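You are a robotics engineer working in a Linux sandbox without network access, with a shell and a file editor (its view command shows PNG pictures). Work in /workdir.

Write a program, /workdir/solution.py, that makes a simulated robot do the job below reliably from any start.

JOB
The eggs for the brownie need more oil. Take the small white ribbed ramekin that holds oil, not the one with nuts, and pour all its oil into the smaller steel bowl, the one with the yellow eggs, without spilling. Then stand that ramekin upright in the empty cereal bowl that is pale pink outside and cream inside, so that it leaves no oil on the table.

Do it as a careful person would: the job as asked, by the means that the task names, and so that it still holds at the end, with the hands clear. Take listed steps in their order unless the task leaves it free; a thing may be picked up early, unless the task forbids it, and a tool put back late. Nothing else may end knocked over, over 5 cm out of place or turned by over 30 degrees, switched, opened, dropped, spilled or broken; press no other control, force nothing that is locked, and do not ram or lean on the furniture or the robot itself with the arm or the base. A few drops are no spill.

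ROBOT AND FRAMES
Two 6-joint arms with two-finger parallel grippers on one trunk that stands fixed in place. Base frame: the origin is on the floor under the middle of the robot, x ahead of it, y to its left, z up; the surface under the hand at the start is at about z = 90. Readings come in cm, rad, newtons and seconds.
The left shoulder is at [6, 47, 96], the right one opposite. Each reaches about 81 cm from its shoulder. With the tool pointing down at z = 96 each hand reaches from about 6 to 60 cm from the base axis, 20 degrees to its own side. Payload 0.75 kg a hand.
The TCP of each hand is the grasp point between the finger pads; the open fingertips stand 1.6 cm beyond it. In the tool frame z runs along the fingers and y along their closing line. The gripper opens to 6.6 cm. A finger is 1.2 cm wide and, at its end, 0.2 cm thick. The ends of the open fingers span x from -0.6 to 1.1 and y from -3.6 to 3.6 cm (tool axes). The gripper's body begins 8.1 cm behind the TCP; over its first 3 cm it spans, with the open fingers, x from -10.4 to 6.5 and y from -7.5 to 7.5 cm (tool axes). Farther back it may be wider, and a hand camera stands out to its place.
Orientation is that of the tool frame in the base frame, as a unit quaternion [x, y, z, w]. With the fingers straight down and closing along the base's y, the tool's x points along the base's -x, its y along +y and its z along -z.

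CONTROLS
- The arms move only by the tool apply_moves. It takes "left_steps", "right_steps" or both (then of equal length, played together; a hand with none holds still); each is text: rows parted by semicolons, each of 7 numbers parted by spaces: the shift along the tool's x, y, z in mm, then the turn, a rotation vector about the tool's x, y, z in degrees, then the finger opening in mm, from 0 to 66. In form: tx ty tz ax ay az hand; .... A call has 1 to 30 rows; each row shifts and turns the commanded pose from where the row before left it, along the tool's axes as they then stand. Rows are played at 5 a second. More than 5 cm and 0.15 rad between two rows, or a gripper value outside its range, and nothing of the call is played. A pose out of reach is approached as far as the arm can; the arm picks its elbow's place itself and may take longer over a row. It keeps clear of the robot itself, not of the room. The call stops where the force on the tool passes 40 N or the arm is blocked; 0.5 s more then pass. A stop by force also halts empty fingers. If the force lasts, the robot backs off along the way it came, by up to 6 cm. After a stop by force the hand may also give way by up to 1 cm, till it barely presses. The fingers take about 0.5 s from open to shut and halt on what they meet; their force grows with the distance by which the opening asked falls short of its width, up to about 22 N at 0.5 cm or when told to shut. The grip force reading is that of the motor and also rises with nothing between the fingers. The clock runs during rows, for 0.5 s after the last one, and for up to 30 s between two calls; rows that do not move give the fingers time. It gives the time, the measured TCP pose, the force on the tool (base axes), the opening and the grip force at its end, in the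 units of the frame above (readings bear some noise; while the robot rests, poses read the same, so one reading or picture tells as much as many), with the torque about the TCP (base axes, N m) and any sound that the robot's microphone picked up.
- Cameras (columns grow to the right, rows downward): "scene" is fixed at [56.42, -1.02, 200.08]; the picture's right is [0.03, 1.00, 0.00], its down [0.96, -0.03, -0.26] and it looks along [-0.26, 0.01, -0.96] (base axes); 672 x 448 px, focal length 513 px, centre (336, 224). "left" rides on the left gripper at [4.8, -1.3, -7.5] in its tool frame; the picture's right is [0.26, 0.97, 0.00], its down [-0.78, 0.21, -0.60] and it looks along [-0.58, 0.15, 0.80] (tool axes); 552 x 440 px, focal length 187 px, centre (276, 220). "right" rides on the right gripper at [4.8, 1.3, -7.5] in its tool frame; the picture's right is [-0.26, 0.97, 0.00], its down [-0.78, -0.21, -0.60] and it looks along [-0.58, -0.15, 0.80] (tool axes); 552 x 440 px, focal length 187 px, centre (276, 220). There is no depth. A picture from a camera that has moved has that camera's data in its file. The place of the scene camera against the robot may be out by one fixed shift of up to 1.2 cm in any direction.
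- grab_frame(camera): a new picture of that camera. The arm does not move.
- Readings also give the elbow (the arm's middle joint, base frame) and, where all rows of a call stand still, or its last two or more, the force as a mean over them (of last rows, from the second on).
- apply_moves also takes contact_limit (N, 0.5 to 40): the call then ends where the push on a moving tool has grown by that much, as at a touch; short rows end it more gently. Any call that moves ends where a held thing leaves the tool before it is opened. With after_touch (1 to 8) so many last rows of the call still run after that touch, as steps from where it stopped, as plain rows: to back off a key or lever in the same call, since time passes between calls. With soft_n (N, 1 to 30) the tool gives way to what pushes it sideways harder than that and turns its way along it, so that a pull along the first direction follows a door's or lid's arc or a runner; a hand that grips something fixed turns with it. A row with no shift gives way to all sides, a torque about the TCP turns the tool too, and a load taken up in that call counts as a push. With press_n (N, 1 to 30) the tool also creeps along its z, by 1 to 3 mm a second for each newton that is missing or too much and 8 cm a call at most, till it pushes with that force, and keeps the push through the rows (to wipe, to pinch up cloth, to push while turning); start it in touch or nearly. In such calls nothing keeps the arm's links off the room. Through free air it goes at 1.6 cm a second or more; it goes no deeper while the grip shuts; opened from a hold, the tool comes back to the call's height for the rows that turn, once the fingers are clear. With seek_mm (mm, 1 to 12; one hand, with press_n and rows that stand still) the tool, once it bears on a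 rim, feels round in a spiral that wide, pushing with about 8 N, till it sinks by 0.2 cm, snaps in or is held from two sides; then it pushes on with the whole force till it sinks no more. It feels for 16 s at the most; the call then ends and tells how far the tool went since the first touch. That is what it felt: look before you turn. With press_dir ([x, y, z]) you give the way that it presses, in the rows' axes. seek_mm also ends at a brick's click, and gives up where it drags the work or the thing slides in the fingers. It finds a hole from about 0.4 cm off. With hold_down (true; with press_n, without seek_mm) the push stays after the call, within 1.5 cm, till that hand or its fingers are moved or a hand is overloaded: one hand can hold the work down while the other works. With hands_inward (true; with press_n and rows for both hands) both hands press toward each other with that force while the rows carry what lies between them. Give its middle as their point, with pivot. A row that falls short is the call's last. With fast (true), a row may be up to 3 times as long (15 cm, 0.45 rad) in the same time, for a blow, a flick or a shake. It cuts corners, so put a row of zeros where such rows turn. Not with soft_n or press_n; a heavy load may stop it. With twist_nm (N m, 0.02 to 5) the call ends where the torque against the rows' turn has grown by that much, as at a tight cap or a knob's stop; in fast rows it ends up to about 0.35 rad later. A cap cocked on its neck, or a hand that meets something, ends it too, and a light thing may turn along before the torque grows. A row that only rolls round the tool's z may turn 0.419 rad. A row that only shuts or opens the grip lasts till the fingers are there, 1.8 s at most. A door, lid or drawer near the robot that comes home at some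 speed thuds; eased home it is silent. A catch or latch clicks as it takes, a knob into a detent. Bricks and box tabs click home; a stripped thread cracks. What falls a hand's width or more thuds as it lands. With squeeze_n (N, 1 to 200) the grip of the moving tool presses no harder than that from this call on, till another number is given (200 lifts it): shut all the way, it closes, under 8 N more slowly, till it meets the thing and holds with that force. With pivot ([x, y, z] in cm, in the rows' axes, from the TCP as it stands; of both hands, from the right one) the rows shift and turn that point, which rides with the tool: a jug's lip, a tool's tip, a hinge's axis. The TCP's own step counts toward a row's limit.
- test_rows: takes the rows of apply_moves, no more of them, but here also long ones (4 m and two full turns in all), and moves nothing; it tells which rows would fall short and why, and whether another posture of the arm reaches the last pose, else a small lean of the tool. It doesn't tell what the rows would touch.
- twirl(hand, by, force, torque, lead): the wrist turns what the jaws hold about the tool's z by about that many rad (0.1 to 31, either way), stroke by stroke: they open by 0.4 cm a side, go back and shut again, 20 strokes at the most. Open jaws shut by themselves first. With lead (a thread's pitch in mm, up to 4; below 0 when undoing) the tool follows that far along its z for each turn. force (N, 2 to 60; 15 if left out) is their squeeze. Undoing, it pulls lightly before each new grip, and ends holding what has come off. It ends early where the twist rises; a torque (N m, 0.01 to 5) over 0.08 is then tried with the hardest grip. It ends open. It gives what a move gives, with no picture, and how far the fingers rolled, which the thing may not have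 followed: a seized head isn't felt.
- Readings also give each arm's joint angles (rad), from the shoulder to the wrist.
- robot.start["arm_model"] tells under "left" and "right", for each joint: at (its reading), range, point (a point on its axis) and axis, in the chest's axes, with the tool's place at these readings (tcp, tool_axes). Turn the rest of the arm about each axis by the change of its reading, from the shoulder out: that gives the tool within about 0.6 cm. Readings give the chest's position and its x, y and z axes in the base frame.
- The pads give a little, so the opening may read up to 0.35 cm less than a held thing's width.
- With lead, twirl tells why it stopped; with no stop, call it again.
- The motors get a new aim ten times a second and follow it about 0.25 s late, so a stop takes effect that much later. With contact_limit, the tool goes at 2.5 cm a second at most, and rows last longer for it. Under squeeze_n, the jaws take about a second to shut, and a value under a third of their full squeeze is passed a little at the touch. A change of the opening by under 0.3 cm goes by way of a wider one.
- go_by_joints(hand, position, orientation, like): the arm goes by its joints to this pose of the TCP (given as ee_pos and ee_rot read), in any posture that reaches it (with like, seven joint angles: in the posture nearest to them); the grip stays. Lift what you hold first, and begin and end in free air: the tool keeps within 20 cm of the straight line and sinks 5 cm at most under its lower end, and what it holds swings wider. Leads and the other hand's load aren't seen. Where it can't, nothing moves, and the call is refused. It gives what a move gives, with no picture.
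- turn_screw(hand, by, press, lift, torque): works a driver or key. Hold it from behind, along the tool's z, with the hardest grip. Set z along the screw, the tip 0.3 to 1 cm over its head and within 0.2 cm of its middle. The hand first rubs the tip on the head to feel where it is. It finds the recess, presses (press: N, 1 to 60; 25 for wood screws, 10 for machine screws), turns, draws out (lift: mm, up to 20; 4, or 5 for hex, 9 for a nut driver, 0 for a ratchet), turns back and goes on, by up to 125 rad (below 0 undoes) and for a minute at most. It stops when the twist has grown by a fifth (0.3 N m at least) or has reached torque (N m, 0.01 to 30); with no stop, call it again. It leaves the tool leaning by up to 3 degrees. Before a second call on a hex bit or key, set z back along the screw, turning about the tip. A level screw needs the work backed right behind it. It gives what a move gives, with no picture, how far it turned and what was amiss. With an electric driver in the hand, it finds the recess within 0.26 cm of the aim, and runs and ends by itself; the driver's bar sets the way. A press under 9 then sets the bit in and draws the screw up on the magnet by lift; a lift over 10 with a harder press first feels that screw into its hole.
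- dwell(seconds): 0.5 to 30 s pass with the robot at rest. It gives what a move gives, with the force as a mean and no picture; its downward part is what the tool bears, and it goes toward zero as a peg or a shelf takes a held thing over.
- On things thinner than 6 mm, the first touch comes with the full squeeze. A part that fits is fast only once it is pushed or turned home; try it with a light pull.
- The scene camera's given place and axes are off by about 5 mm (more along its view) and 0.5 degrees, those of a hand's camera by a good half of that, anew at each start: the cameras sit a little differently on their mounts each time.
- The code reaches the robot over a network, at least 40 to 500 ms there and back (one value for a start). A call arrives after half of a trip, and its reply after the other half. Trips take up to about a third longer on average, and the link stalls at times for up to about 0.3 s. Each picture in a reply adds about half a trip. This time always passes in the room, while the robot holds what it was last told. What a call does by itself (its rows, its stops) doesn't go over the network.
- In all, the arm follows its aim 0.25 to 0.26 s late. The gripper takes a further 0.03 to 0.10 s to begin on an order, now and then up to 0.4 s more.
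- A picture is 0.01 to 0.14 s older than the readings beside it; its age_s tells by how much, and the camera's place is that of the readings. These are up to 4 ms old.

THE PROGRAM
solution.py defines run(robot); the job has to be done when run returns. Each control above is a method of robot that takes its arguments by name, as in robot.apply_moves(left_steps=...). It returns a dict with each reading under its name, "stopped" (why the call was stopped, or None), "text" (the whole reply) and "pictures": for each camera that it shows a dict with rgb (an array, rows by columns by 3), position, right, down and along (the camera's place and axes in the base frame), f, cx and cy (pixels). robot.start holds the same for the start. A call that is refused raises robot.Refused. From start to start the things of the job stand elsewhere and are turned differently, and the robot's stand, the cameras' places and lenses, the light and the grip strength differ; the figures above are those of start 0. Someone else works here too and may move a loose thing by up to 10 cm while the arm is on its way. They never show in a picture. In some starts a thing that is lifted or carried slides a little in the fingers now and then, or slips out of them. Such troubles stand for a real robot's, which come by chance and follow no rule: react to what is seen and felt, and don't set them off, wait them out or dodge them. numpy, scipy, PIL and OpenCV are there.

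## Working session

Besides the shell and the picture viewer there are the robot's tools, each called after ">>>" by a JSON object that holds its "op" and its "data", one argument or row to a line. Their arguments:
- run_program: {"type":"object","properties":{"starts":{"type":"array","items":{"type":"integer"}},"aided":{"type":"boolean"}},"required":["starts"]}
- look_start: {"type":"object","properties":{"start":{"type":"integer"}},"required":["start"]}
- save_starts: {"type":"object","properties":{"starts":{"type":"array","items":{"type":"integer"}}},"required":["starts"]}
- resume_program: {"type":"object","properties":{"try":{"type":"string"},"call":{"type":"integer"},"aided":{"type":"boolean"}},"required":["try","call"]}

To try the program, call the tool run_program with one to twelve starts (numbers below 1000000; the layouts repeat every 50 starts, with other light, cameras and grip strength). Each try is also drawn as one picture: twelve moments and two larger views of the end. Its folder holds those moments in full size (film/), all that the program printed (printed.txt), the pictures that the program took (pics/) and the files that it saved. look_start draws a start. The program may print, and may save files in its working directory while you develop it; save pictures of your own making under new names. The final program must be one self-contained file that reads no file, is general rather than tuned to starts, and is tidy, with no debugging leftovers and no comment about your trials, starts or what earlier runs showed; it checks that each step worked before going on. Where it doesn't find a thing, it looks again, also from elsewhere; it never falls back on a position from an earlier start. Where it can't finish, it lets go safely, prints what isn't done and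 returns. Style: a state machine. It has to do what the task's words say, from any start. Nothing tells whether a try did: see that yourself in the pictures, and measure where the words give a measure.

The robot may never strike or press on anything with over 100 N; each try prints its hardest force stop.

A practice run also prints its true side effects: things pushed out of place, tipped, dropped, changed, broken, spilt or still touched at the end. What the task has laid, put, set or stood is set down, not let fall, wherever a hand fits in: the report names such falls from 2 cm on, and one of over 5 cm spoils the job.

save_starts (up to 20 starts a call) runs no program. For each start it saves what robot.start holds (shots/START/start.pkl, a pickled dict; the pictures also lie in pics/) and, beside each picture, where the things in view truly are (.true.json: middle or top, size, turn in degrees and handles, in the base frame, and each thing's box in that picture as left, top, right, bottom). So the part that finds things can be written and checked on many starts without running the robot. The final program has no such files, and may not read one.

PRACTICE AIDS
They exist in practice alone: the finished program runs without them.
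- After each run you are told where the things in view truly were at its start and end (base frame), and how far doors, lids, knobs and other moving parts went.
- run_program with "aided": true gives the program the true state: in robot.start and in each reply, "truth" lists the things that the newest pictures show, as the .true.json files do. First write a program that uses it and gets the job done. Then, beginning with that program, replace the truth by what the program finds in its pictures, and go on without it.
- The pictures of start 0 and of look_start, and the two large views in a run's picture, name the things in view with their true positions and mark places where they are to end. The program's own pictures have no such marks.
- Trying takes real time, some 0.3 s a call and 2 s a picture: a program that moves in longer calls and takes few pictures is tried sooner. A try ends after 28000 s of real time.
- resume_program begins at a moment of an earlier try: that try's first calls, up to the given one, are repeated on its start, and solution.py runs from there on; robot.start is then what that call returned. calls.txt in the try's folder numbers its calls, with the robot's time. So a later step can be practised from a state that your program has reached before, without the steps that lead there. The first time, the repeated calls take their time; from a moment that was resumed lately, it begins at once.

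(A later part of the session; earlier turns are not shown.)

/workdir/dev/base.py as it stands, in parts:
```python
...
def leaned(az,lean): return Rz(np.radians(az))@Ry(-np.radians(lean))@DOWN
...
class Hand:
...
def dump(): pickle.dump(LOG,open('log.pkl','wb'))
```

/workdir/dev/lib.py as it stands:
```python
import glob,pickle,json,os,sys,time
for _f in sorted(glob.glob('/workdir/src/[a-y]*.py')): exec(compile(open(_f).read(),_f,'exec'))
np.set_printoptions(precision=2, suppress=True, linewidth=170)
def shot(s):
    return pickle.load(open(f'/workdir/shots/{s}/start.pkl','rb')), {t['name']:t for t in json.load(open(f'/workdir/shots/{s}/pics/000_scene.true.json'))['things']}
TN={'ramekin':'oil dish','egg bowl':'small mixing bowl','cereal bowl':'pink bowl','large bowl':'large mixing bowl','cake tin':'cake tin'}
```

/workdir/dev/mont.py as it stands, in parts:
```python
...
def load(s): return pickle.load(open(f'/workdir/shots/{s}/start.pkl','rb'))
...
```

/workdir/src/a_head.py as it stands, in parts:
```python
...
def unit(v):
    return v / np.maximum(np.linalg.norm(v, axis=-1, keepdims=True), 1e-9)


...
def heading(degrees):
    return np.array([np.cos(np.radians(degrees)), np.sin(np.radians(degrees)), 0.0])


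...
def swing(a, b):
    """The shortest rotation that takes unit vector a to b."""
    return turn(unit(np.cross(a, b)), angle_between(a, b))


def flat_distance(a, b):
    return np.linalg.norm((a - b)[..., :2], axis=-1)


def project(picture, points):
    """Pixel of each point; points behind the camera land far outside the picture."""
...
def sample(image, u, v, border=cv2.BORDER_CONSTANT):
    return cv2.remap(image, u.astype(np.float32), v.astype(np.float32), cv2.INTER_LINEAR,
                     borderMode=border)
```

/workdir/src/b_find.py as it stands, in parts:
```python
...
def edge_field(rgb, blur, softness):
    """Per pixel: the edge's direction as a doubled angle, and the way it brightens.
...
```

```bash
cd /workdir/dev; cat > t2.py <<'E'
from lib import *
S=sorted(int(s) for s in os.listdir('/workdir/shots'))
for s in S:
    d,T=shot(s)
    if abs(d['left_ee_pos'][1]-47)>1 or abs(d['right_ee_pos'][1]+47)>1 or abs(d['right_ee_pos'][0]-30)>1:
        print(s,d['left_ee_pos'],d['left_ee_rot'],d['left_joint angles'],d['right_ee_pos'],d['right_ee_rot'],d['right_joint angles'])
print(sorted({round(shot(s)[0]['right_ee_pos'][2]) for s in S}),sorted({shot(s)[0]['pictures']['right']['f'] for s in S}))
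ims=[shot(s)[0]['pictures']['scene']['rgb'] for s in (50,63,65,8,109,68)]
cv2.imwrite('g.png',cv2.resize(np.vstack([np.hstack(ims[:3]),np.hstack(ims[3:])])[:,:,::-1],None,fx=.75,fy=.75,interpolation=cv2.INTER_AREA))
E
python3 t2.py
```

```text
1 [30.09, 47.0, 119.73] [-0.001, 1.0, 0.0, -0.004] [0.0, -0.284, 0.0, 1.398, 0.0, 2.035, 0.002] [25.62, -13.61, 120.03] [-0.001, 1.0, -0.005, -0.003] [1.038, 0.284, 0.0, 0.688, 0.0, 2.18, 1.038]
2 [30.04, 46.95, 115.82] [0.0, 1.0, 0.0, -0.004] [0.002, -0.337, 0.0, 1.585, 0.0, 1.901, 0.002] [30.23, -18.61, 120.06] [-0.001, 1.0, -0.004, -0.003] [0.864, 0.213, 0.0, 0.796, 0.0, 2.143, 0.862]
5 [30.05, 47.07, 119.74] [0.0, 1.0, 0.0, -0.003] [-0.002, -0.284, 0.0, 1.398, 0.0, 2.037, -0.003] [25.59, -13.71, 120.03] [-0.001, 1.0, -0.004, -0.003] [1.038, 0.278, 0.0, 0.698, 0.002, 2.176, 1.038]
6 [30.05, 47.02, 119.7] [0.001, 1.0, 0.0, -0.004] [-0.002, -0.284, 0.0, 1.4, 0.0, 2.035, -0.003] [25.04, -14.74, 120.03] [-0.001, 1.0, -0.005, -0.003] [1.038, 0.22, 0.0, 0.787, 0.0, 2.147, 1.037]
7 [30.03, 47.03, 119.77] [0.001, 1.0, 0.0, -0.003] [-0.002, -0.284, 0.0, 1.398, 0.0, 2.037, -0.003] [25.38, -14.02, 120.11] [-0.001, 1.0, -0.004, -0.002] [1.038, 0.258, 0.0, 0.726, 0.002, 2.166, 1.037]
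9 [30.1, 47.04, 119.7] [0.001, 1.0, -0.001, -0.004] [-0.002, -0.284, 0.0, 1.4, 0.002, 2.033, -0.003] [29.92, -19.01, 120.06] [-0.001, 1.0, -0.004, -0.003] [0.862, 0.187, 0.0, 0.834, 0.002, 2.131, 0.862]
10 [30.08, 46.98, 119.73] [-0.001, 1.0, 0.001, -0.004] [0.002, -0.283, 0.0, 1.398, -0.002, 2.037, 0.002] [25.06, -14.61, 120.08] [-0.001, 1.0, -0.004, -0.003] [1.038, 0.225, 0.0, 0.778, 0.0, 2.149, 1.035]
17 [30.02, 46.96, 115.79] [-0.001, 1.0, 0.001, -0.003] [0.002, -0.337, 0.0, 1.587, -0.002, 1.899, 0.003] [25.35, -14.19, 120.08] [0.0, 1.0, -0.004, -0.002] [1.038, 0.25, 0.0, 0.74, 0.0, 2.161, 1.037]
50 [29.14, 20.21, 120.11] [0.0, 1.0, 0.004, -0.003] [0.859, 0.124, 0.0, 0.922, 0.0, 2.107, 0.857] [30.04, -46.99, 115.88] [0.002, 1.0, 0.0, -0.003] [0.0, -0.337, 0.0, 1.583, 0.0, 1.901, 0.003]
52 [30.06, 46.94, 115.81] [0.0, 1.0, 0.0, -0.003] [0.003, -0.337, 0.0, 1.585, 0.0, 1.901, 0.002] [25.41, -14.1, 120.05] [0.0, 1.0, -0.004, -0.002] [1.038, 0.257, 0.0, 0.731, 0.0, 2.164, 1.037]
54 [30.0, 46.98, 115.8] [-0.001, 1.0, 0.001, -0.004] [0.002, -0.337, 0.0, 1.587, -0.002, 1.899, 0.002] [25.59, -13.72, 120.07] [-0.001, 1.0, -0.004, -0.003] [1.038, 0.279, 0.0, 0.696, 0.0, 2.176, 1.038]
55 [30.06, 47.04, 119.64] [0.0, 1.0, 0.0, -0.003] [-0.002, -0.286, 0.0, 1.401, 0.0, 2.033, -0.003] [25.94, -13.08, 119.93] [0.0, 1.0, -0.004, -0.002] [1.04, 0.314, 0.0, 0.646, 0.0, 2.19, 1.038]
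56 [30.07, 47.02, 119.73] [0.001, 1.0, -0.001, -0.004] [-0.002, -0.284, 0.0, 1.398, 0.002, 2.035, -0.003] [25.25, -14.37, 120.06] [-0.001, 1.0, -0.004, -0.003] [1.038, 0.239, 0.0, 0.756, 0.0, 2.155, 1.037]
57 [30.04, 47.02, 119.72] [0.001, 1.0, 0.0, -0.003] [-0.002, -0.286, 0.0, 1.4, 0.0, 2.035, -0.003] [25.81, -13.21, 120.03] [-0.001, 1.0, -0.004, -0.002] [1.04, 0.309, 0.0, 0.649, 0.0, 2.192, 1.038]
58 [30.07, 46.98, 119.63] [-0.001, 1.0, 0.0, -0.004] [0.002, -0.286, 0.0, 1.403, 0.0, 2.032, 0.002] [25.62, -13.67, 120.04] [-0.001, 1.0, -0.005, -0.003] [1.038, 0.283, 0.0, 0.693, 0.002, 2.178, 1.037]
59 [30.1, 47.03, 119.63] [0.001, 1.0, -0.001, -0.003] [-0.002, -0.284, 0.0, 1.401, 0.002, 2.032, -0.003] [25.76, -13.33, 120.06] [-0.001, 1.0, -0.004, -0.003] [1.04, 0.304, 0.0, 0.656, 0.002, 2.19, 1.037]
60 [30.07, 46.98, 119.71] [-0.001, 1.0, 0.001, -0.004] [0.002, -0.283, 0.0, 1.398, -0.002, 2.037, 0.002] [29.89, -19.07, 120.05] [-0.001, 1.0, -0.004, -0.003] [0.864, 0.185, 0.0, 0.838, 0.0, 2.131, 0.862]
62 [25.68, 13.52, 120.1] [0.0, 1.0, 0.004, -0.003] [1.038, 0.291, 0.0, 0.675, 0.0, 2.185, 1.038] [30.06, -47.03, 115.82] [-0.002, 1.0, -0.001, -0.003] [0.0, -0.335, 0.0, 1.583, -0.003, 1.901, -0.003]
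63 [30.05, 46.97, 119.76] [-0.001, 1.0, 0.001, -0.004] [0.003, -0.284, 0.0, 1.396, -0.002, 2.037, 0.002] [25.87, -13.2, 119.96] [0.0, 1.0, -0.004, -0.003] [1.04, 0.311, 0.0, 0.651, 0.0, 2.192, 1.038]
66 [30.06, 46.97, 119.65] [-0.001, 1.0, 0.001, -0.003] [0.002, -0.288, 0.0, 1.405, -0.002, 2.03, 0.002] [25.94, -13.06, 119.95] [-0.001, 1.0, -0.004, -0.002] [1.04, 0.316, 0.0, 0.642, 0.0, 2.19, 1.038]
68 [28.77, 20.8, 120.06] [0.0, 1.0, 0.004, -0.004] [0.857, 0.096, 0.0, 0.962, 0.0, 2.096, 0.855] [30.05, -47.0, 115.84] [-0.002, 1.0, -0.001, -0.004] [0.0, -0.335, 0.0, 1.583, -0.002, 1.901, -0.003]
100 [29.75, 19.27, 120.1] [-0.001, 1.0, 0.003, -0.004] [0.862, 0.175, 0.0, 0.852, 0.002, 2.128, 0.864] [30.03, -47.0, 115.86] [0.002, 1.0, 0.001, -0.003] [0.0, -0.337, 0.0, 1.583, 0.002, 1.901, 0.003]
102 [30.02, 46.96, 115.85] [-0.001, 1.0, 0.0, -0.003] [0.002, -0.337, 0.0, 1.585, 0.0, 1.901, 0.002] [30.18, -18.62, 120.05] [-0.001, 1.0, -0.004, -0.004] [0.866, 0.209, 0.0, 0.801, 0.0, 2.142, 0.864]
105 [30.05, 47.02, 119.77] [0.001, 1.0, 0.0, -0.003] [-0.002, -0.284, 0.0, 1.398, 0.0, 2.035, -0.003] [25.14, -14.51, 120.02] [-0.001, 1.0, -0.004, -0.003] [1.038, 0.23, 0.0, 0.773, 0.0, 2.15, 1.037]
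106 [30.05, 47.04, 119.7] [0.001, 1.0, -0.001, -0.004] [-0.002, -0.286, 0.0, 1.4, 0.002, 2.035, -0.003] [29.24, -20.09, 120.05] [0.0, 1.0, -0.004, -0.004] [0.859, 0.133, 0.0, 0.911, 0.0, 2.11, 0.857]
108 [30.1, 46.98, 119.64] [-0.001, 1.0, 0.0, -0.003] [0.002, -0.286, 0.0, 1.403, 0.0, 2.032, 0.002] [25.32, -14.16, 120.06] [-0.001, 1.0, -0.005, -0.004] [1.038, 0.251, 0.0, 0.738, 0.002, 2.162, 1.037]
109 [30.11, 47.05, 119.57] [0.001, 1.0, -0.001, -0.004] [-0.002, -0.286, 0.0, 1.405, 0.002, 2.03, -0.003] [25.88, -13.12, 120.0] [-0.001, 1.0, -0.003, -0.002] [1.04, 0.312, 0.0, 0.646, 0.002, 2.19, 1.038]
112 [25.72, 13.48, 120.07] [0.0, 1.0, 0.004, -0.003] [1.038, 0.295, 0.0, 0.67, 0.0, 2.187, 1.038] [30.05, -47.04, 115.83] [-0.001, 1.0, -0.001, -0.004] [0.0, -0.335, 0.0, 1.583, -0.002, 1.901, -0.003]
113 [25.79, 13.4, 120.06] [0.0, 1.0, 0.005, -0.003] [1.038, 0.302, 0.0, 0.66, 0.0, 2.192, 1.038] [30.07, -47.06, 115.8] [0.0, 1.0, -0.001, -0.004] [-0.002, -0.335, 0.0, 1.585, -0.002, 1.901, -0.003]
114 [30.05, 47.04, 115.86] [0.0, 1.0, 0.001, -0.002] [0.0, -0.337, 0.0, 1.583, -0.002, 1.901, -0.002] [25.72, -13.56, 120.07] [0.0, 1.0, -0.004, -0.002] [1.038, 0.291, 0.0, 0.677, 0.0, 2.183, 1.037]
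115 [30.07, 46.99, 119.77] [-0.001, 1.0, 0.001, -0.003] [0.002, -0.284, 0.0, 1.396, -0.002, 2.037, 0.003] [25.86, -13.21, 119.99] [0.0, 1.0, -0.004, -0.002] [1.04, 0.309, 0.0, 0.649, 0.0, 2.192, 1.038]
117 [30.04, 46.96, 115.85] [-0.001, 1.0, 0.001, -0.003] [0.002, -0.337, 0.0, 1.585, -0.002, 1.899, 0.003] [25.0, -14.79, 120.13] [0.0, 1.0, -0.004, -0.002] [1.038, 0.215, 0.0, 0.791, 0.0, 2.143, 1.037]
119 [30.05, 46.97, 115.82] [-0.001, 1.0, 0.001, -0.004] [0.002, -0.337, 0.0, 1.585, -0.002, 1.901, 0.002] [30.36, -18.41, 120.11] [-0.001, 1.0, -0.002, -0.003] [0.866, 0.223, 0.0, 0.78, 0.0, 2.147, 0.862]
[116, 120] [186.9]
```

View /workdir/dev/g.png

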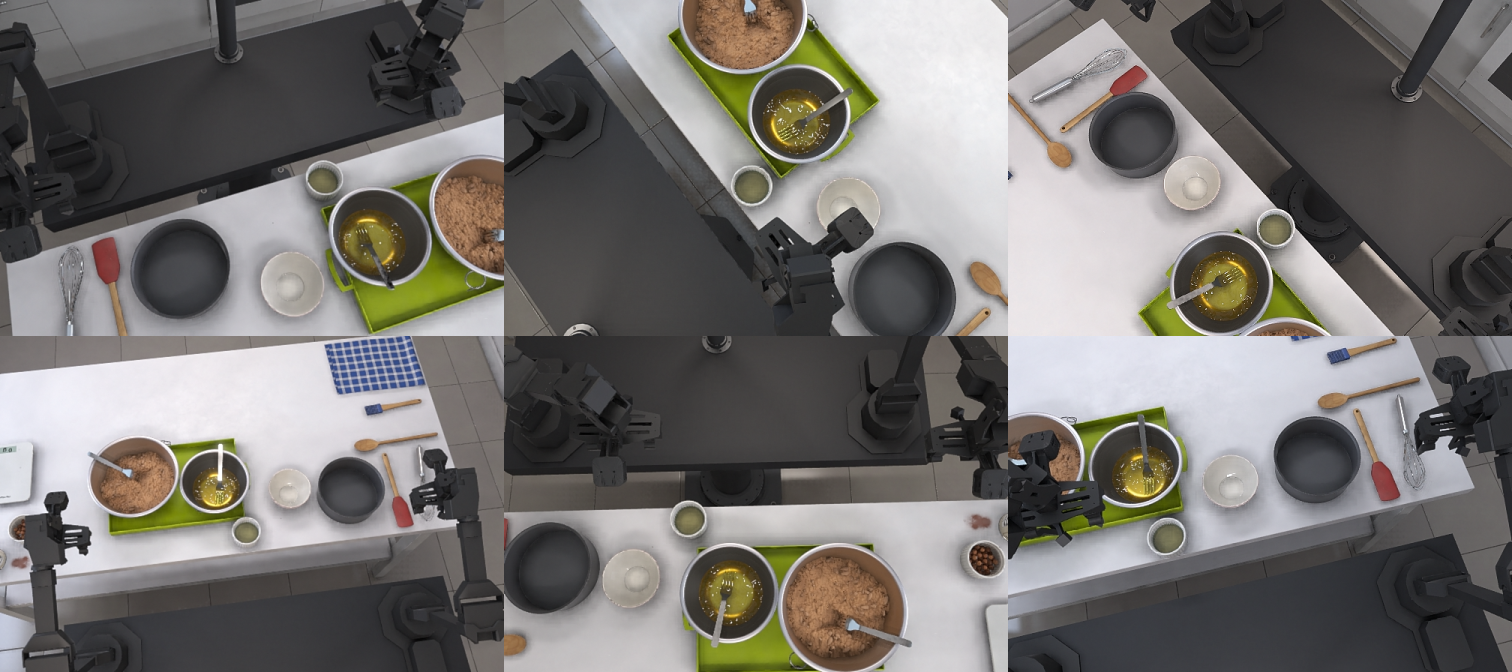

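```bash
cd /workdir; cat > src/c_fit.py <<'E'
# ---------------------------------------------------------------- measuring vessels from close by

# A round edge of a vessel: its radius, its height over the rim, how far it is rounded off
# (above 0 toward the middle), from which side of the wall it shows (1 outside, -1 inside,
# 0 both), that wall's flare, and whether it is always darker toward the middle.
Edge = namedtuple("Edge", "radius height rounding face flare darker_within")
OUTLINES = {
    "ramekin": (
        Edge(4.17, -0.25, 0.25, 0, 0.0, True),     # lip, inner side
        Edge(4.17, -0.25, -0.25, -1, 0.0, False),  # lip, outer side
        Edge(4.45, -0.90, 0.0, 1, 0.0, False),     # collar
        Edge(3.60, -4.30, -0.3, 1, 0.3, False),    # foot
        Edge(3.90, -0.80, 0.0, -1, 0.0, False),    # step inside
    ),
    "cereal bowl": (
        Edge(6.55, -0.15, 0.15, 1, 0.0, False),    # lip, inner side
        Edge(6.55, -0.15, -0.15, -1, 0.3, False),  # lip, outer side
        Edge(2.90, -5.30, 0.0, 0, 0.0, False),     # floor
    ),
}
Sighting = namedtuple("Sighting", "centre axis score")


class Outline:
    """Points on those edges of a vessel that a camera sees, to be matched with its picture."""

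    def __init__(self, picture, name, centre, axis):
        self.picture, self.centre, self.frame = picture, centre, swing(UP, axis)
        eye = self.frame.T @ (picture["position"] - centre)
        angles = np.linspace(0, 360, 56, endpoint=False)
        radial = np.array([heading(a) for a in angles])
        tangent = np.cross(UP, radial)
        parts = []
        for edge in OUTLINES[name]:
            points = edge.radius * radial + edge.height * UP
            sight = unit(eye - points)
            inward = unit(np.cross(sight, tangent)) * np.sign(sight[:, 2:])
            seen = edge.face * np.sum(sight * (radial - edge.flare * UP), axis=1) >= 0
            if edge.face < 1 and edge.height < -0.5:
                at_mouth = points - sight * edge.height / np.maximum(sight[:, 2:], 1e-3)
                seen &= flat_distance(at_mouth, 0 * UP) < 0.95 * OUTLINES[name][0].radius
            signed = np.full(len(angles), edge.darker_within)
            parts.append([a[seen] for a in (points + edge.rounding * inward, tangent, inward, signed)])
        points, tangents, inward, self.signed = (np.concatenate(a) for a in zip(*parts))
        self.points = points @ self.frame.T
        here, ahead, within = (np.array(project(picture, centre + self.points + 0.05 * d @ self.frame.T)).T
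                               for d in (0 * inward, tangents, inward))
        normal = unit((ahead - here)[:, ::-1] * [1, -1])
        nu, nv = (normal * np.sign(np.sum(normal * (within - here), axis=1))[:, None]).T
        self.weights = np.where(self.signed[:, None], 1.5 * np.c_[0 * nu, 0 * nu, -nu, -nv],
                                np.c_[nu * nu - nv * nv, 2 * nu * nv, 0 * nu, 0 * nu])
        self.weights /= np.linalg.norm(self.weights, axis=1).sum() + 1e-9

    def rotations(self, changes):
        return Rotation.from_rotvec(np.radians(changes[:, 3:]) @ self.frame[:, :2].T).as_matrix()

    def scores(self, field, changes):
        """How well the picture bears out each change of pose (shift in cm, tilt in degrees)."""
        points = self.points @ self.rotations(changes).transpose(0, 2, 1)
        u, v = project(self.picture, points + (self.centre + changes[:, :3])[:, None])
        return np.einsum("pnk,nk->p", sample(field, u, v), self.weights)

    def pose(self, change):
        return self.centre + change[:3], self.rotations(change[None])[0] @ self.frame[:, 2]


def measure(picture, name, centre, axis=UP, spread=1.2, tilt_spread=3.0):
    """Fit the vessel's outline to a hand camera's picture, starting from a rough pose."""
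    sharp = edge_field(picture["rgb"], 0.8, 0.008)
    fields = [cv2.GaussianBlur(sharp, (0, 0), blur) for blur in (3.0, 1.6, 0.8)]
    random = np.random.default_rng(0)
    prior = np.array([spread] * 3 + [tilt_spread] * 2)
    outline = Outline(picture, name, centre, axis)

    def rate(field, changes):
        return outline.scores(field, changes) - 0.003 * np.sum((changes / prior) ** 2, axis=1)

    def climb(field, change, scatter):
        cover = np.diag(np.square(scatter * np.array([1, 1, 1, 8, 8])))
        for _ in range(6):
            trials = random.multivariate_normal(change, cover, 160)
            best = trials[np.argsort(-rate(field, trials))[:16]]
            cover = 0.2 * cover + 0.8 * (best - change).T @ (best - change) / len(best)
            change = best.mean(axis=0)
        return change

    seeds = random.normal(size=(8000, 5)) * prior
    seeds = seeds[np.argsort(-rate(fields[0], seeds))[:8]]
    peaks = np.array([climb(fields[2], climb(fields[1], seed, 0.3), 0.12) for seed in seeds])
    outline = Outline(picture, name, *outline.pose(peaks[np.argmax(rate(fields[2], peaks))]))
    change = climb(fields[2], np.zeros(5), 0.1)
    return Sighting(*outline.pose(change), float(outline.scores(sharp, change[None])[0]))


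E
cat > dev/fitlib.py <<'E'
from lib import *
def draw(p,name,s,size=400):
    o=Outline(p,name,s.centre,s.axis); u,v=project(p,o.points+s.centre)
    cu,cv=(u.max()+u.min())/2,(v.max()+v.min())/2; h=max(np.ptp(u),np.ptp(v))*0.58; k=size/2/h
    M=np.array([[k,0,size/2-k*cu],[0,k,size/2-k*cv]])
    im=cv2.warpAffine(p['rgb'],M,(size,size),flags=cv2.INTER_CUBIC)
    for a,b in zip(u,v): cv2.circle(im,(int(16*(k*a+M[0,2])),int(16*(k*b+M[1,2]))),18,(255,0,0),-1,cv2.LINE_AA,4)
    cv2.putText(im,'%.2f'%s.score,(3,14),0,.5,(255,255,0),1)
    return im
def sheet(ims,n,f='/workdir/dev/g.png'):
    ims=ims+[0*ims[0]]*(-len(ims)%n)
    cv2.imwrite(f,np.vstack([np.hstack(ims[i:i+n]) for i in range(0,len(ims),n)])[:,:,::-1])
E
cat > dev/t_fit.py <<'E'
from fitlib import *
D=[]
for run,n in (('003_start14',99),('004_start14',13)):
  k=0
  for tag,cp,cR,r in pickle.load(open(f'../runs/{run}/log.pkl','rb')):
    if 't' in r: last=r
    if 'right' not in r['pictures']: continue
    k+=1
    if k>n: break
    p=r['pictures']['right']; P=np.array(last['right_ee_pos']); R=Rotation.from_quat(last['right_ee_rot']).as_matrix()
    if run[2]=='3':
        if k<=3: D.append((p,'cereal bowl',np.array([53.2,-13.4,96.1]),UP,P,R))
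        if k>=3: D.append((p,'ramekin',np.array([32.2,1,94.6]),UP,P,R))
    else:
        D.append((p,'ramekin',P+R@[0,-4.15,0],R@[-.574,0,-.819],P,R))
ims=[];out=[]
for p,name,c,a,P,R in D:
    t=time.time(); s=measure(p,name,c,a,1.2,3 if a is UP else 6); out.append((p,name,s))
    print(name,s.centre,np.degrees(s.axis[:2]),round(s.score,2),'tool',R.T@(s.centre-P),R.T@s.axis,round(time.time()-t,2))
    ims.append(draw(p,name,s))
pickle.dump(out,open('fits.pkl','wb'))
sheet([ims[i] for i in (0,1,2,3,4,5,7,8,10,11,17,19)],4)
E
cd dev; python3 t_fit.py
```

```text
cereal bowl [ 52.54 -14.    96.57] [1.6  0.81] 0.74 tool [ 3.22  1.2  13.41] [-0.52 -0.01 -0.86] 0.25
cereal bowl [ 52.5  -13.88  96.27] [0.71 0.07] 0.74 tool [0.72 1.03 7.88] [-0.51 -0.01 -0.86] 0.14
cereal bowl [ 54.43 -13.47  95.84] [-4.56 -1.16] 0.76 tool [  1.4  -22.1   13.15] [-0.41  0.05 -0.91] 0.1
ramekin [31.83  0.26 94.22] [-0.53  6.74] 0.78 tool [ 1.11  4.33 14.9 ] [-0.55  0.06 -0.83] 0.2
ramekin [32.13  0.47 94.08] [3.05 2.47] 0.71 tool [ 3.97 -4.07  7.31] [-0.54 -0.03 -0.84] 0.16
ramekin [32.25  0.52 94.1 ] [1.26 1.58] 0.68 tool [ 2.76 -4.24  4.33] [-0.53 -0.02 -0.85] 0.16
ramekin [31.75  0.31 95.22] [-0.89 -0.53] 0.77 tool [ 2.49 -3.92  3.03] [-0.48  0.   -0.88] 0.16
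ramekin [31.74  0.33 94.97] [-1.67 -0.07] 0.52 tool [ 0.57 -3.31 -0.54] [-0.56  0.01 -0.83] 0.15
ramekin [32.46  0.14 95.1 ] [-1.82 -2.3 ] 0.54 tool [ 0.31 -4.14 -0.6 ] [-0.53 -0.01 -0.85] 0.16
ramekin [32.37 -0.16 95.48] [ 2.51 -1.71] 0.47 tool [ 0.49 -4.22 -0.23] [-0.52 -0.07 -0.85] 0.16
ramekin [ 32.48   0.3  103.25] [ 2.   -2.21] 0.48 tool [ 0.87 -4.14  0.13] [-0.51 -0.06 -0.86] 0.15
ramekin [ 43.42   8.41 105.13] [  1.2  -13.31] 0.5 tool [ 0.81 -4.9   0.77] [-0.48 -0.06 -0.88] 0.16
ramekin [ 43.68   8.51 102.39] [  6.32 -27.87] 0.51 tool [ 0.8  -4.85  0.71] [-0.49 -0.04 -0.87] 0.16
ramekin [ 43.25   8.52 102.51] [  8.96 -36.62] 0.35 tool [ 0.81 -4.44  0.57] [-0.54  0.01 -0.84] 0.21
ramekin [ 43.29   7.95 103.26] [ 15.39 -44.2 ] 0.47 tool [ 0.84 -4.54  0.71] [-0.55  0.03 -0.83] 0.15
ramekin [ 42.74   6.55 105.71] [ 24.76 -49.1 ] 0.4 tool [ 0.88 -4.34  0.46] [-0.52 -0.02 -0.85] 0.16
ramekin [ 42.9    5.32 106.64] [ 33.07 -46.79] 0.4 tool [ 0.85 -4.31  0.39] [-0.52 -0.04 -0.85] 0.16
ramekin [ 43.72   4.8  107.14] [ 39.99 -33.55] 0.48 tool [ 0.96 -4.23  0.97] [-0.58 -0.14 -0.81] 0.16
ramekin [ 43.78   4.75 107.18] [ 40.14 -33.28] 0.47 tool [ 0.92 -4.17  0.92] [-0.58 -0.14 -0.8 ] 0.16
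ramekin [ 43.74   6.35 101.58] [ 5.72 -9.86] 0.6 tool [ 1.14 -4.27  0.7 ] [-0.51 -0.11 -0.85] 0.16
```

View /workdir/dev/g.png

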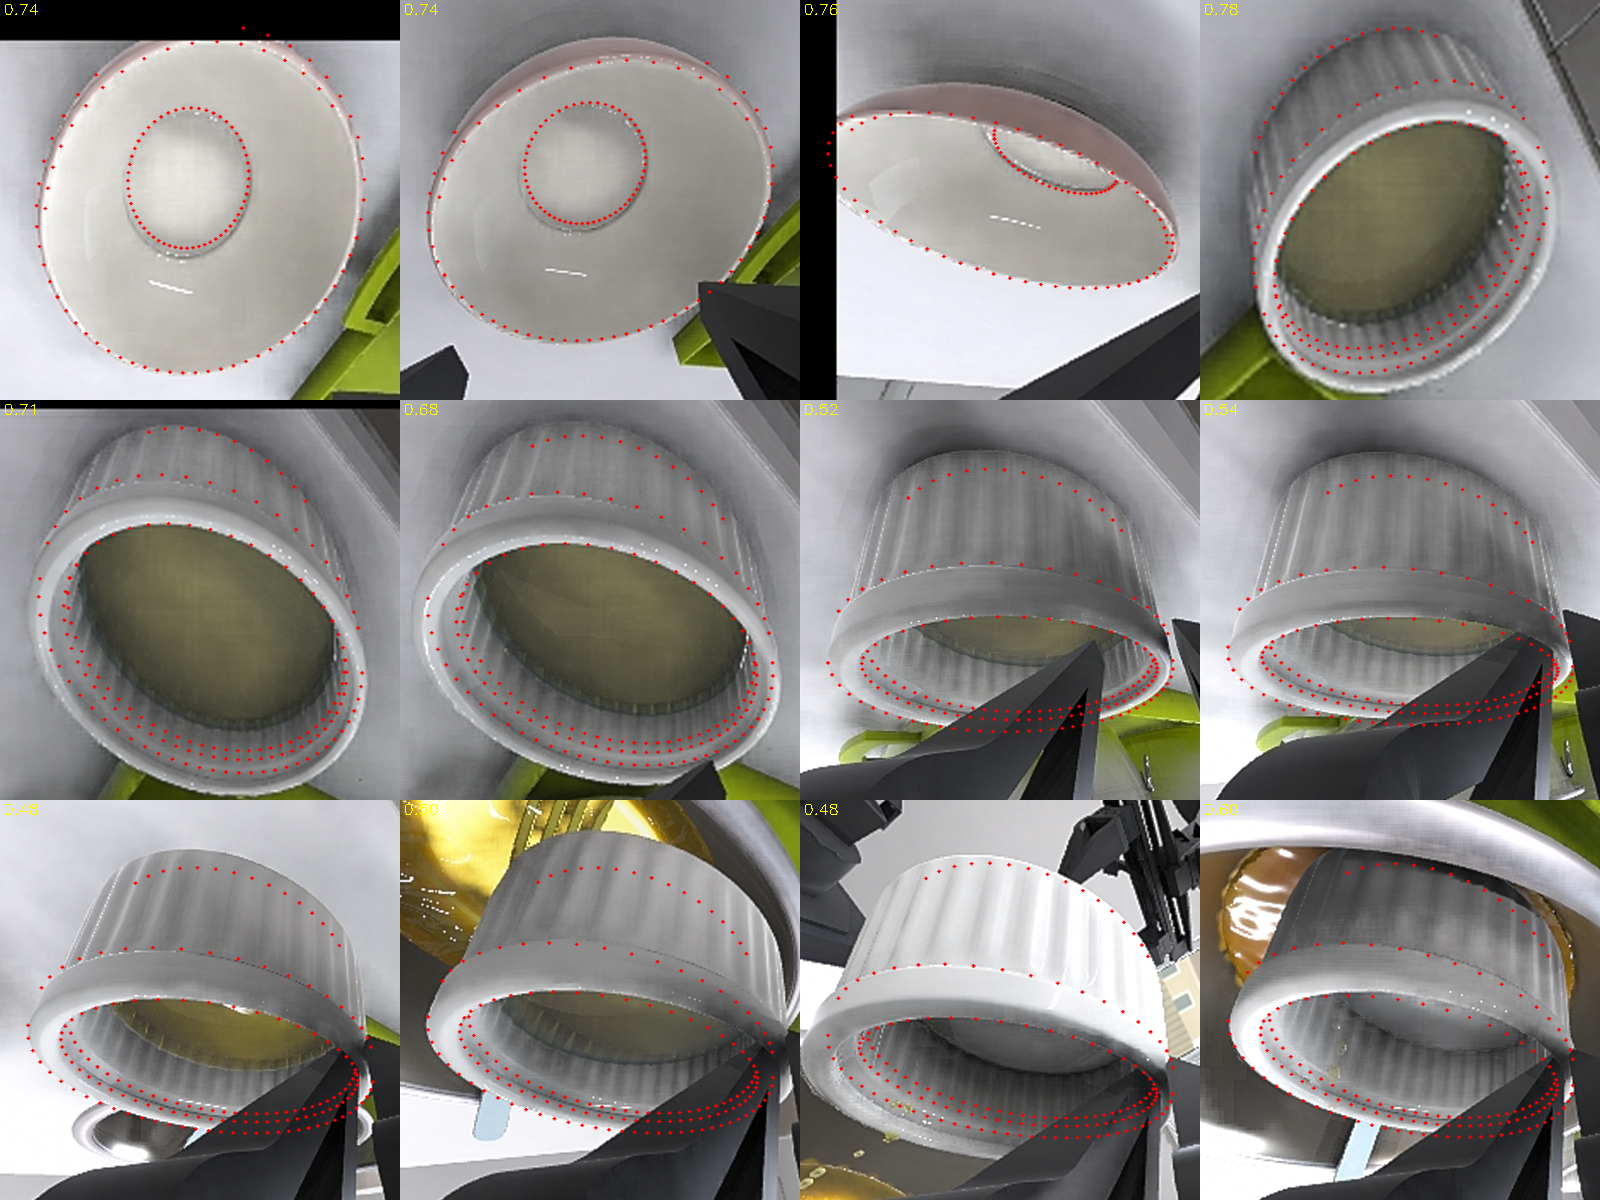

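```bash
cd /workdir/dev; cat > ba.py <<'E'
from fitlib import *
from scipy.optimize import least_squares
F=pickle.load(open('fits.pkl','rb'))
def cv(pts,k,ox,oy,x0,y0): a=np.array(pts,float); return np.c_[x0+(a[:,0]-ox+.5)/k-.5,y0+(a[:,1]-oy+.5)/k-.5]
O=[(5,(3.5,0,0,80,10),dict(foot=[(190,102),(250,58),(320,44),(400,57),(480,95),(545,150),(590,203)],collar=[(130,213),(190,185),(250,174),(320,172),(400,184),(480,213),(560,263),(620,322)],inner=[(200,267),(260,254),(320,252),(400,263),(480,291),(550,335),(600,382)],outer=[(120,535),(200,597),(280,633),(360,655),(440,661),(490,657),(590,622),(650,562),(677,490)],step=[(370,620),(420,630),(480,635),(530,629)])),
(7,(2.4,0,0,40,40),dict(foot=[(160,117),(200,75),(260,50),(310,46),(380,52),(450,78),(510,120),(550,167)],collar=[(85,305),(130,275),(200,247),(270,233),(330,231),(400,238),(470,256),(540,285),(590,322)],inner=[(200,324),(270,313),(340,311),(420,316),(490,329),(540,346)],outer=[(72,405),(110,440),(160,463),(230,485),(510,475),(560,455),(600,425)],step=[(160,430),(210,445),(280,460)])),
(10,(2.4,696,0,40,40),dict(foot=[(885,90),(930,58),(995,47),(1060,56),(1130,85),(1190,130),(1235,190)],collar=[(800,235),(860,211),(950,202),(1040,212),(1120,236),(1200,275)],inner=[(880,279),(940,274),(1020,279),(1100,294),(1170,318)],outer=[(760,355),(800,398),(860,428),(930,451),(1010,468)],step=[(870,385),(920,410),(980,430),(1030,441)])),
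(17,(2.4,0,552,40,40),dict(foot=[(150,660),(200,620),(280,600),(350,608),(420,635),(490,680),(540,735)],collar=[(95,795),(150,768),(240,756),(330,761),(420,787)],inner=[(180,832),(250,828),(330,835),(400,851),(470,877)],outer=[(65,920),(110,960),(170,990),(240,1012),(315,1024)],floor=[(220,840),(270,878),(330,897),(400,906),(470,900)])),
(19,(2.4,696,552,40,40),dict(outer=[(775,893),(820,935),(890,968),(960,988),(1050,1002)],inner=[(890,803),(960,796),(1040,801),(1120,820),(1190,855)],collar=[(850,744),(960,727),(1060,737),(1150,770),(1220,820)],floor=[(920,815),(960,850),(1020,872),(1100,884),(1170,878)]))]
A=np.radians(np.arange(0,360,1.)); rad=np.c_[np.cos(A),np.sin(A),0*A]; tan=np.cross(UP,rad)
def dist(p,c,a,e,pts):
    Fm=swing(UP,a); eye=Fm.T@(p['position']-c); P=e[0]*rad+e[1]*UP
    P=P+e[2]*unit(np.cross(unit(eye-P),tan)); U=np.array(project(p,c+P@Fm.T)).T
    i=np.argmin(np.linalg.norm(pts[:,None]-U,axis=2),1); t=unit(U[(i+1)%360]-U[i-1]); d=pts-U[i]
    return d[:,0]*t[:,1]-d[:,1]*t[:,0]
def prof(x): return dict(inner=(x[0],-x[1],x[1]),outer=(x[0],-x[1],-x[1]),collar=(4.45,x[2],0),foot=(x[3],x[4],-.2),step=(x[5],x[6],0),floor=(x[7],x[8],0))
x0=np.array([4.17,.22,-.9,3.8,-4.4,3.95,-.8,3.5,-4.])
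def pose(k,y): s=F[k][2]; return s.centre+y[:3],unit(s.axis+swing(UP,s.axis)[:,:2]@y[3:])
def res(x):
    E=prof(x); r=[(x[:9]-x0)*[1,1,1,1,4,5,1,1,1]]
    for j,(k,c,d) in enumerate(O):
        for n,pts in d.items(): r.append(dist(F[k][0],*pose(k,x[9+5*j:14+5*j]),E[n],cv(pts,*c)))
    return np.concatenate(r)
s=least_squares(res,np.r_[x0,np.zeros(25)],diff_step=None,loss='soft_l1'); print({k:np.round(v,2).tolist() for k,v in prof(s.x).items()},s.fun.std())
for j,(k,c,d) in enumerate(O): c,a=pose(k,s.x[9+5*j:14+5*j]); print(c,np.degrees(a[:2]))
for j,pts in ((0,[(160,320),(200,410),(270,485),(350,527),(440,543),(530,527),(600,478)]),(1,[(230,350),(300,381),(370,392),(430,389)])):
    k,c,d=O[j]; print('oil',least_squares(lambda e:dist(F[k][0],*pose(k,s.x[9+5*j:14+5*j]),(*e,0),cv(pts,*c)),[3.6,-2.7]).x)
B=dict(inner=[(870,305),(920,235),(1000,170),(1100,127),(1200,113),(1300,131),(1380,172)],outer=[(1464,320),(1440,440),(1390,515),(1300,585),(1200,628),(1085,645),(980,625),(890,565)],floor=[(992,320),(1020,243),(1070,203),(1120,194),(1190,222),(1230,300),(1205,375),(1150,422),(1095,434),(1025,402)])
def res(x):
    E=dict(inner=(6.55,-.15,.15),outer=(6.55,-.15,-.15),floor=(x[0],x[1],0))
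    return np.concatenate([dist(F[1][0],*pose(1,x[2:]),E[n],cv(p,3.5,770,0,180,10)) for n,p in B.items()])
s=least_squares(res,[3,-5.3,0,0,0,0,0]); c,a=pose(1,s.x[2:]); print(s.x[:2],c,np.degrees(a[:2]),s.fun.std())
E
python3 ba.py
```

```text
{'inner': [4.24, -0.27, 0.27], 'outer': [4.24, -0.27, -0.27], 'collar': [4.45, -0.87, 0.0], 'foot': [4.04, -4.61, -0.2], 'step': [4.38, -0.87, 0.0], 'floor': [4.02, -3.98, 0.0]} 0.9436554954143938
[32.01  0.37 94.9 ] [-2.19  0.26]
[31.91  0.4  94.86] [-1.3  -0.31]
[ 32.69   0.39 103.04] [ 2.63 -2.19]
[ 43.97   4.21 106.88] [ 38.15 -37.98]
[ 43.83   6.5  101.31] [ 4.32 -6.2 ]
oil [ 3.79 -2.97]
oil [ 4.15 -3.11]
[ 3.06 -5.28] [ 52.52 -13.79  96.34] [-1.07  0.75] 0.6294717687846191
```

```bash
cd /workdir; python3 -c "
import pickle
for tag,cp,cR,r in pickle.load(open('runs/004_start14/log.pkl','rb'))[-22:]:
    if r['pictures']: print([t['centre'] for t in r['truth'] if t['name'] in ('small mixing bowl','oil dish')])
"; cat > dev/e3.py <<'E'
def run(robot):
    global print
    h=Hand(robot,'right'); P=print; print=lambda *a:None
    S=np.array([6,-47,96.]); R=leaned(20,35); u=np.array([np.cos(.349),np.sin(.349),0])
    def at(d): return S+u*np.sqrt(d*d-28**2)+[0,0,28]+20*R[:,2]
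    def go(d,step):
        r=h.go(at(d),R,step=step)
        if r['stopped']: h.cp,h.cR=h.p.copy(),h.R.copy()
        return '%.2f:%.0f(%.1f)%s'%(r['right_joint angles'][3],np.linalg.norm(r['right_force']),h.p[2]-at(d)[2],'STOP' if r['stopped'] else '')
    go(50,3)
    P('out',[go(d,.5) for d in (54,56,57.5,58.5,59.3,59.9)])
    P('in ',[go(d,.5) for d in (59.3,58.5,57.5,56,54,50)])
    for st in (0.3,1.5): P(st,go(59.9,st),go(50,st),go(50,st))
    print=P
E
cat dev/base.py dev/e3.py > solution.py
```

```text
[[42.7, 6.3, 108.2], [48.1, 8.9, 95.0]]
[[43.8, 7.3, 98.9], [48.1, 8.9, 95.0]]
[[44.1, 7.6, 94.2], [46.3, 8.7, 95.0]]
[[44.1, 7.8, 94.1], [46.2, 8.7, 95.0]]
[[44.0, 7.9, 94.1], [46.1, 8.7, 95.1]]
[[43.9, 8.1, 94.2], [46.0, 8.6, 95.2]]
[[43.7, 8.2, 94.2], [45.8, 8.6, 95.4]]
[[43.7, 8.3, 94.3], [45.7, 8.5, 95.5]]
[[43.6, 8.4, 94.3], [45.4, 8.5, 95.7]]
[[44.0, 8.6, 94.5], [45.3, 8.5, 96.2]]
[[44.0, 8.2, 93.6], [45.7, 8.7, 95.0]]
```

>>> {"op": "run_program", "data": {
  "starts": [14,3,4],
  "aided": true
}}

```text
start 14: the program ran to its end; ended at 45 s after 21 calls; force stops 0; side effects: none; picture: runs/007_start14/film.png
truly, at the start (base frame, cm): oil dish middle [32.2, 1.0, 92.3], turned 90.0 degrees; small mixing bowl middle [48.2, 8.9, 95.0], turned 90.0 degrees; pink bowl top [53.2, -13.4, 90.7], turned 165.0 degrees; silicone spatula middle [41.5, -49.5, 90.6], turned -178.0 degrees; cake tin middle [41.5, -33.5, 93.7], turned 90.0 degrees; whisk middle [42.5, -59.0, 92.7], turned 168.0 degrees; large mixing bowl middle [52.2, 33.4, 96.1], turned 90.0 degrees; fork middle [57.3, 39.4, 98.0], turned -111.0 degrees; hazelnut dish middle [42.0, 69.5, 92.3], turned 90.0 degrees; lid middle [34.0, 80.0, 102.0], turned 75.0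 degrees; small hanging ring middle [40.3, 15.1, 96.5], turned to 90.0 degrees (shut 8.0, open 100.0); cocoa tin middle [34.0, 80.0, 96.3], turned 75.0 degrees; wooden spoon middle [59.5, -54.5, 90.8], turned 93.0 degrees; serving tray middle [51.9, 22.2, 91.5], turned 90.0 degrees; large hanging ring middle [63.2, 23.3, 99.2], turned to 33.0 degrees (shut 8.0, open 100.0)
truly, at the end (base frame, cm): oil dish middle [32.2, 1.0, 92.3], turned 90.0 degrees; small mixing bowl middle [48.2, 8.9, 95.0], turned 90.0 degrees; pink bowl top [53.2, -13.4, 90.7], turned 165.0 degrees; cake tin middle [41.5, -33.5, 93.7], turned 90.0 degrees; cereal bowl middle [53.2, -13.4, 93.1], turned 165.0 degrees; wooden spoon middle [59.5, -54.5, 90.8], turned 93.0 degrees; silicone spatula middle [41.5, -49.5, 90.6], turned -178.0 degrees; large mixing bowl middle [52.2, 33.4, 96.1], turned 90.0 degrees; fork middle [57.3, 39.4, 98.0], turned -111.0 degrees; hazelnut dish middle [42.0, 69.5, 92.3], turned 90.0 degrees; whisk middle [42.5, -59.0, 92.7], turned 168.0 degrees; pastry brush middle [73.5, -57.0, 90.6], turned 95.0 degrees; lid middle [34.0, 80.0, 102.0], turned 75.0 degrees; fork middle [51.7, 7.1, 95.6], turned 170.0 degrees; small hanging ring middle [40.3, 15.1, 96.5], turned to 90.0 degrees (shut 8.0, open 100.0); cocoa tin middle [34.0, 80.0, 96.3], turned 75.0 degrees
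truly, parts that move: small hanging ring turns from 8 (shut) to 100 (open) degrees: 90 at the start, 90 to 90 on the way, 90 at the end; large hanging ring turns from 8 (shut) to 100 (open) degrees: 33 at the start, 33 to 33 on the way, 33 at the end
out ['1.14:21(-0.2)', '0.99:23(-0.2)', '0.83:27(-0.1)', '0.73:29(-0.1)', '0.61:30(-0.1)', '0.49:30(-0.1)']
in  ['0.59:36(-2.7)', '0.71:34(-2.6)', '0.82:32(-2.5)', '0.96:29(-2.3)', '1.12:26(-2.1)', '1.39:21(-1.7)']
0.3 0.51:31(-0.2) 1.38:21(-1.6) 1.39:20(-1.6)
1.5 0.50:27(-0.2) 1.39:20(-1.7) 1.39:21(-1.7)

start 3: the program ran to its end; ended at 47 s after 21 calls; force stops 0; side effects: none; picture: runs/007_start3/film.png
truly, at the start (base frame, cm): oil dish middle [35.8, -0.9, 92.3], turned 91.0 degrees; small mixing bowl middle [53.2, 8.9, 95.0], turned 90.0 degrees; pink bowl top [61.6, -12.5, 90.7], turned 88.0 degrees; silicone spatula middle [46.5, -49.5, 90.6], turned -178.0 degrees; cake tin middle [46.5, -33.5, 93.7], turned 90.0 degrees; whisk middle [47.5, -59.0, 92.7], turned 168.0 degrees; large mixing bowl middle [57.2, 33.4, 96.1], turned 90.0 degrees; lid middle [39.0, 80.0, 102.0], turned 75.0 degrees; hazelnut dish middle [47.0, 69.5, 92.3], turned 90.0 degrees; fork middle [62.3, 39.4, 98.0], turned -111.0 degrees; cocoa tin middle [39.0, 80.0, 96.3], turned 75.0 degrees; wooden spoon middle [64.5, -54.5, 90.8], turned 93.0 degrees; serving tray middle [56.9, 22.2, 91.5], turned 90.0 degrees
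truly, at the end (base frame, cm): oil dish middle [35.8, -0.9, 92.3], turned 91.0 degrees; small mixing bowl middle [53.2, 8.9, 95.0], turned 90.0 degrees; pink bowl top [61.6, -12.5, 90.7], turned 88.0 degrees; cake tin middle [46.5, -33.5, 93.7], turned 90.0 degrees; cereal bowl middle [61.6, -12.5, 93.1], turned 88.0 degrees; silicone spatula middle [46.5, -49.5, 90.6], turned -178.0 degrees; wooden spoon middle [64.5, -54.5, 90.8], turned 93.0 degrees; whisk middle [47.5, -59.0, 92.7], turned 168.0 degrees; large mixing bowl middle [57.2, 33.4, 96.1], turned 90.0 degrees; lid middle [39.0, 80.0, 102.0], turned 75.0 degrees; fork middle [56.7, 7.1, 95.6], turned 170.0 degrees; hazelnut dish middle [47.0, 69.5, 92.3], turned 90.0 degrees; fork middle [62.3, 39.4, 98.0], turned -111.0 degrees; pastry brush middle [78.5, -57.0, 90.6], turned 95.0 degrees; cocoa tin middle [39.0, 80.0, 96.3], turned 75.0 degrees; serving tray middle [56.9, 22.2, 91.5], turned 90.0 degrees
out ['1.14:21(-0.3)', '0.99:23(-0.3)', '0.84:27(-0.4)', '0.72:28(-0.4)', '0.61:31(-0.4)', '0.49:31(-0.4)']
in  ['0.59:36(-2.6)', '0.71:34(-2.4)', '0.82:31(-2.2)', '0.96:27(-2.0)', '1.13:24(-1.8)', '1.39:20(-1.7)']
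0.3 0.51:30(-0.4) 1.39:21(-1.6) 1.39:20(-1.6)
1.5 0.47:29(-0.0) 1.38:20(-1.5) 1.39:20(-1.6)

start 4: the program ran to its end; ended at 46 s after 21 calls; force stops 0; side effects: none; picture: runs/007_start4/film.png
truly, at the start (base frame, cm): oil dish middle [30.0, -1.2, 92.3], turned 91.0 degrees; small mixing bowl middle [48.2, 8.9, 95.0], turned 90.0 degrees; pink bowl top [57.3, -12.4, 90.7], turned 169.0 degrees; silicone spatula middle [41.5, -49.5, 90.6], turned -178.0 degrees; cake tin middle [41.5, -33.5, 93.7], turned 90.0 degrees; whisk middle [42.5, -59.0, 92.7], turned 168.0 degrees; large mixing bowl middle [52.2, 33.4, 96.1], turned 90.0 degrees; fork middle [57.3, 39.4, 98.0], turned -111.0 degrees; hazelnut dish middle [42.0, 69.5, 92.3], turned 90.0 degrees; lid middle [34.0, 80.0, 102.0], turned 75.0 degrees; small hanging ring middle [40.3, 15.1, 96.5], turned to 90.0 degrees (shut 8.0, open 100.0); cocoa tin middle [34.0, 80.0, 96.3], turned 75.0 degrees; wooden spoon middle [59.5, -54.5, 90.8], turned 93.0 degrees; serving tray middle [51.9, 22.2, 91.5], turned 90.0 degrees; large hanging ring middle [63.2, 23.3, 99.2], turned to 33.0 degrees (shut 8.0, open 100.0)
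truly, at the end (base frame, cm): oil dish middle [30.0, -1.2, 92.3], turned 91.0 degrees; small mixing bowl middle [48.2, 8.9, 95.0], turned 90.0 degrees; pink bowl top [57.3, -12.4, 90.7], turned 169.0 degrees; cake tin middle [41.5, -33.5, 93.7], turned 90.0 degrees; cereal bowl middle [57.3, -12.4, 93.1], turned 169.0 degrees; wooden spoon middle [59.5, -54.5, 90.8], turned 93.0 degrees; silicone spatula middle [41.5, -49.5, 90.6], turned -178.0 degrees; large mixing bowl middle [52.2, 33.4, 96.1], turned 90.0 degrees; fork middle [57.3, 39.4, 98.0], turned -111.0 degrees; hazelnut dish middle [42.0, 69.5, 92.3], turned 90.0 degrees; pastry brush middle [73.5, -57.0, 90.6], turned 95.0 degrees; whisk middle [42.5, -59.0, 92.7], turned 168.0 degrees; lid middle [34.0, 80.0, 102.0], turned 75.0 degrees; fork middle [51.7, 7.1, 95.6], turned 170.0 degrees; small hanging ring middle [40.3, 15.1, 96.5], turned to 90.0 degrees (shut 8.0, open 100.0); cocoa tin middle [34.0, 80.0, 96.3], turned 75.0 degrees
truly, parts that move: small hanging ring turns from 8 (shut) to 100 (open) degrees: 90 at the start, 90 to 90 on the way, 90 at the end; large hanging ring turns from 8 (shut) to 100 (open) degrees: 33 at the start, 33 to 33 on the way, 33 at the end
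out ['1.14:20(-0.1)', '0.98:23(-0.3)', '0.84:26(-0.3)', '0.72:28(-0.3)', '0.61:30(-0.3)', '0.48:27(-0.4)']
in  ['0.58:35(-2.7)', '0.70:33(-2.6)', '0.81:31(-2.4)', '0.96:27(-2.3)', '1.12:25(-2.1)', '1.39:20(-1.6)']
0.3 0.50:29(-0.3) 1.39:19(-1.6) 1.39:19(-1.7)
1.5 0.47:27(-0.3) 1.38:20(-1.6) 1.39:20(-1.7)
```

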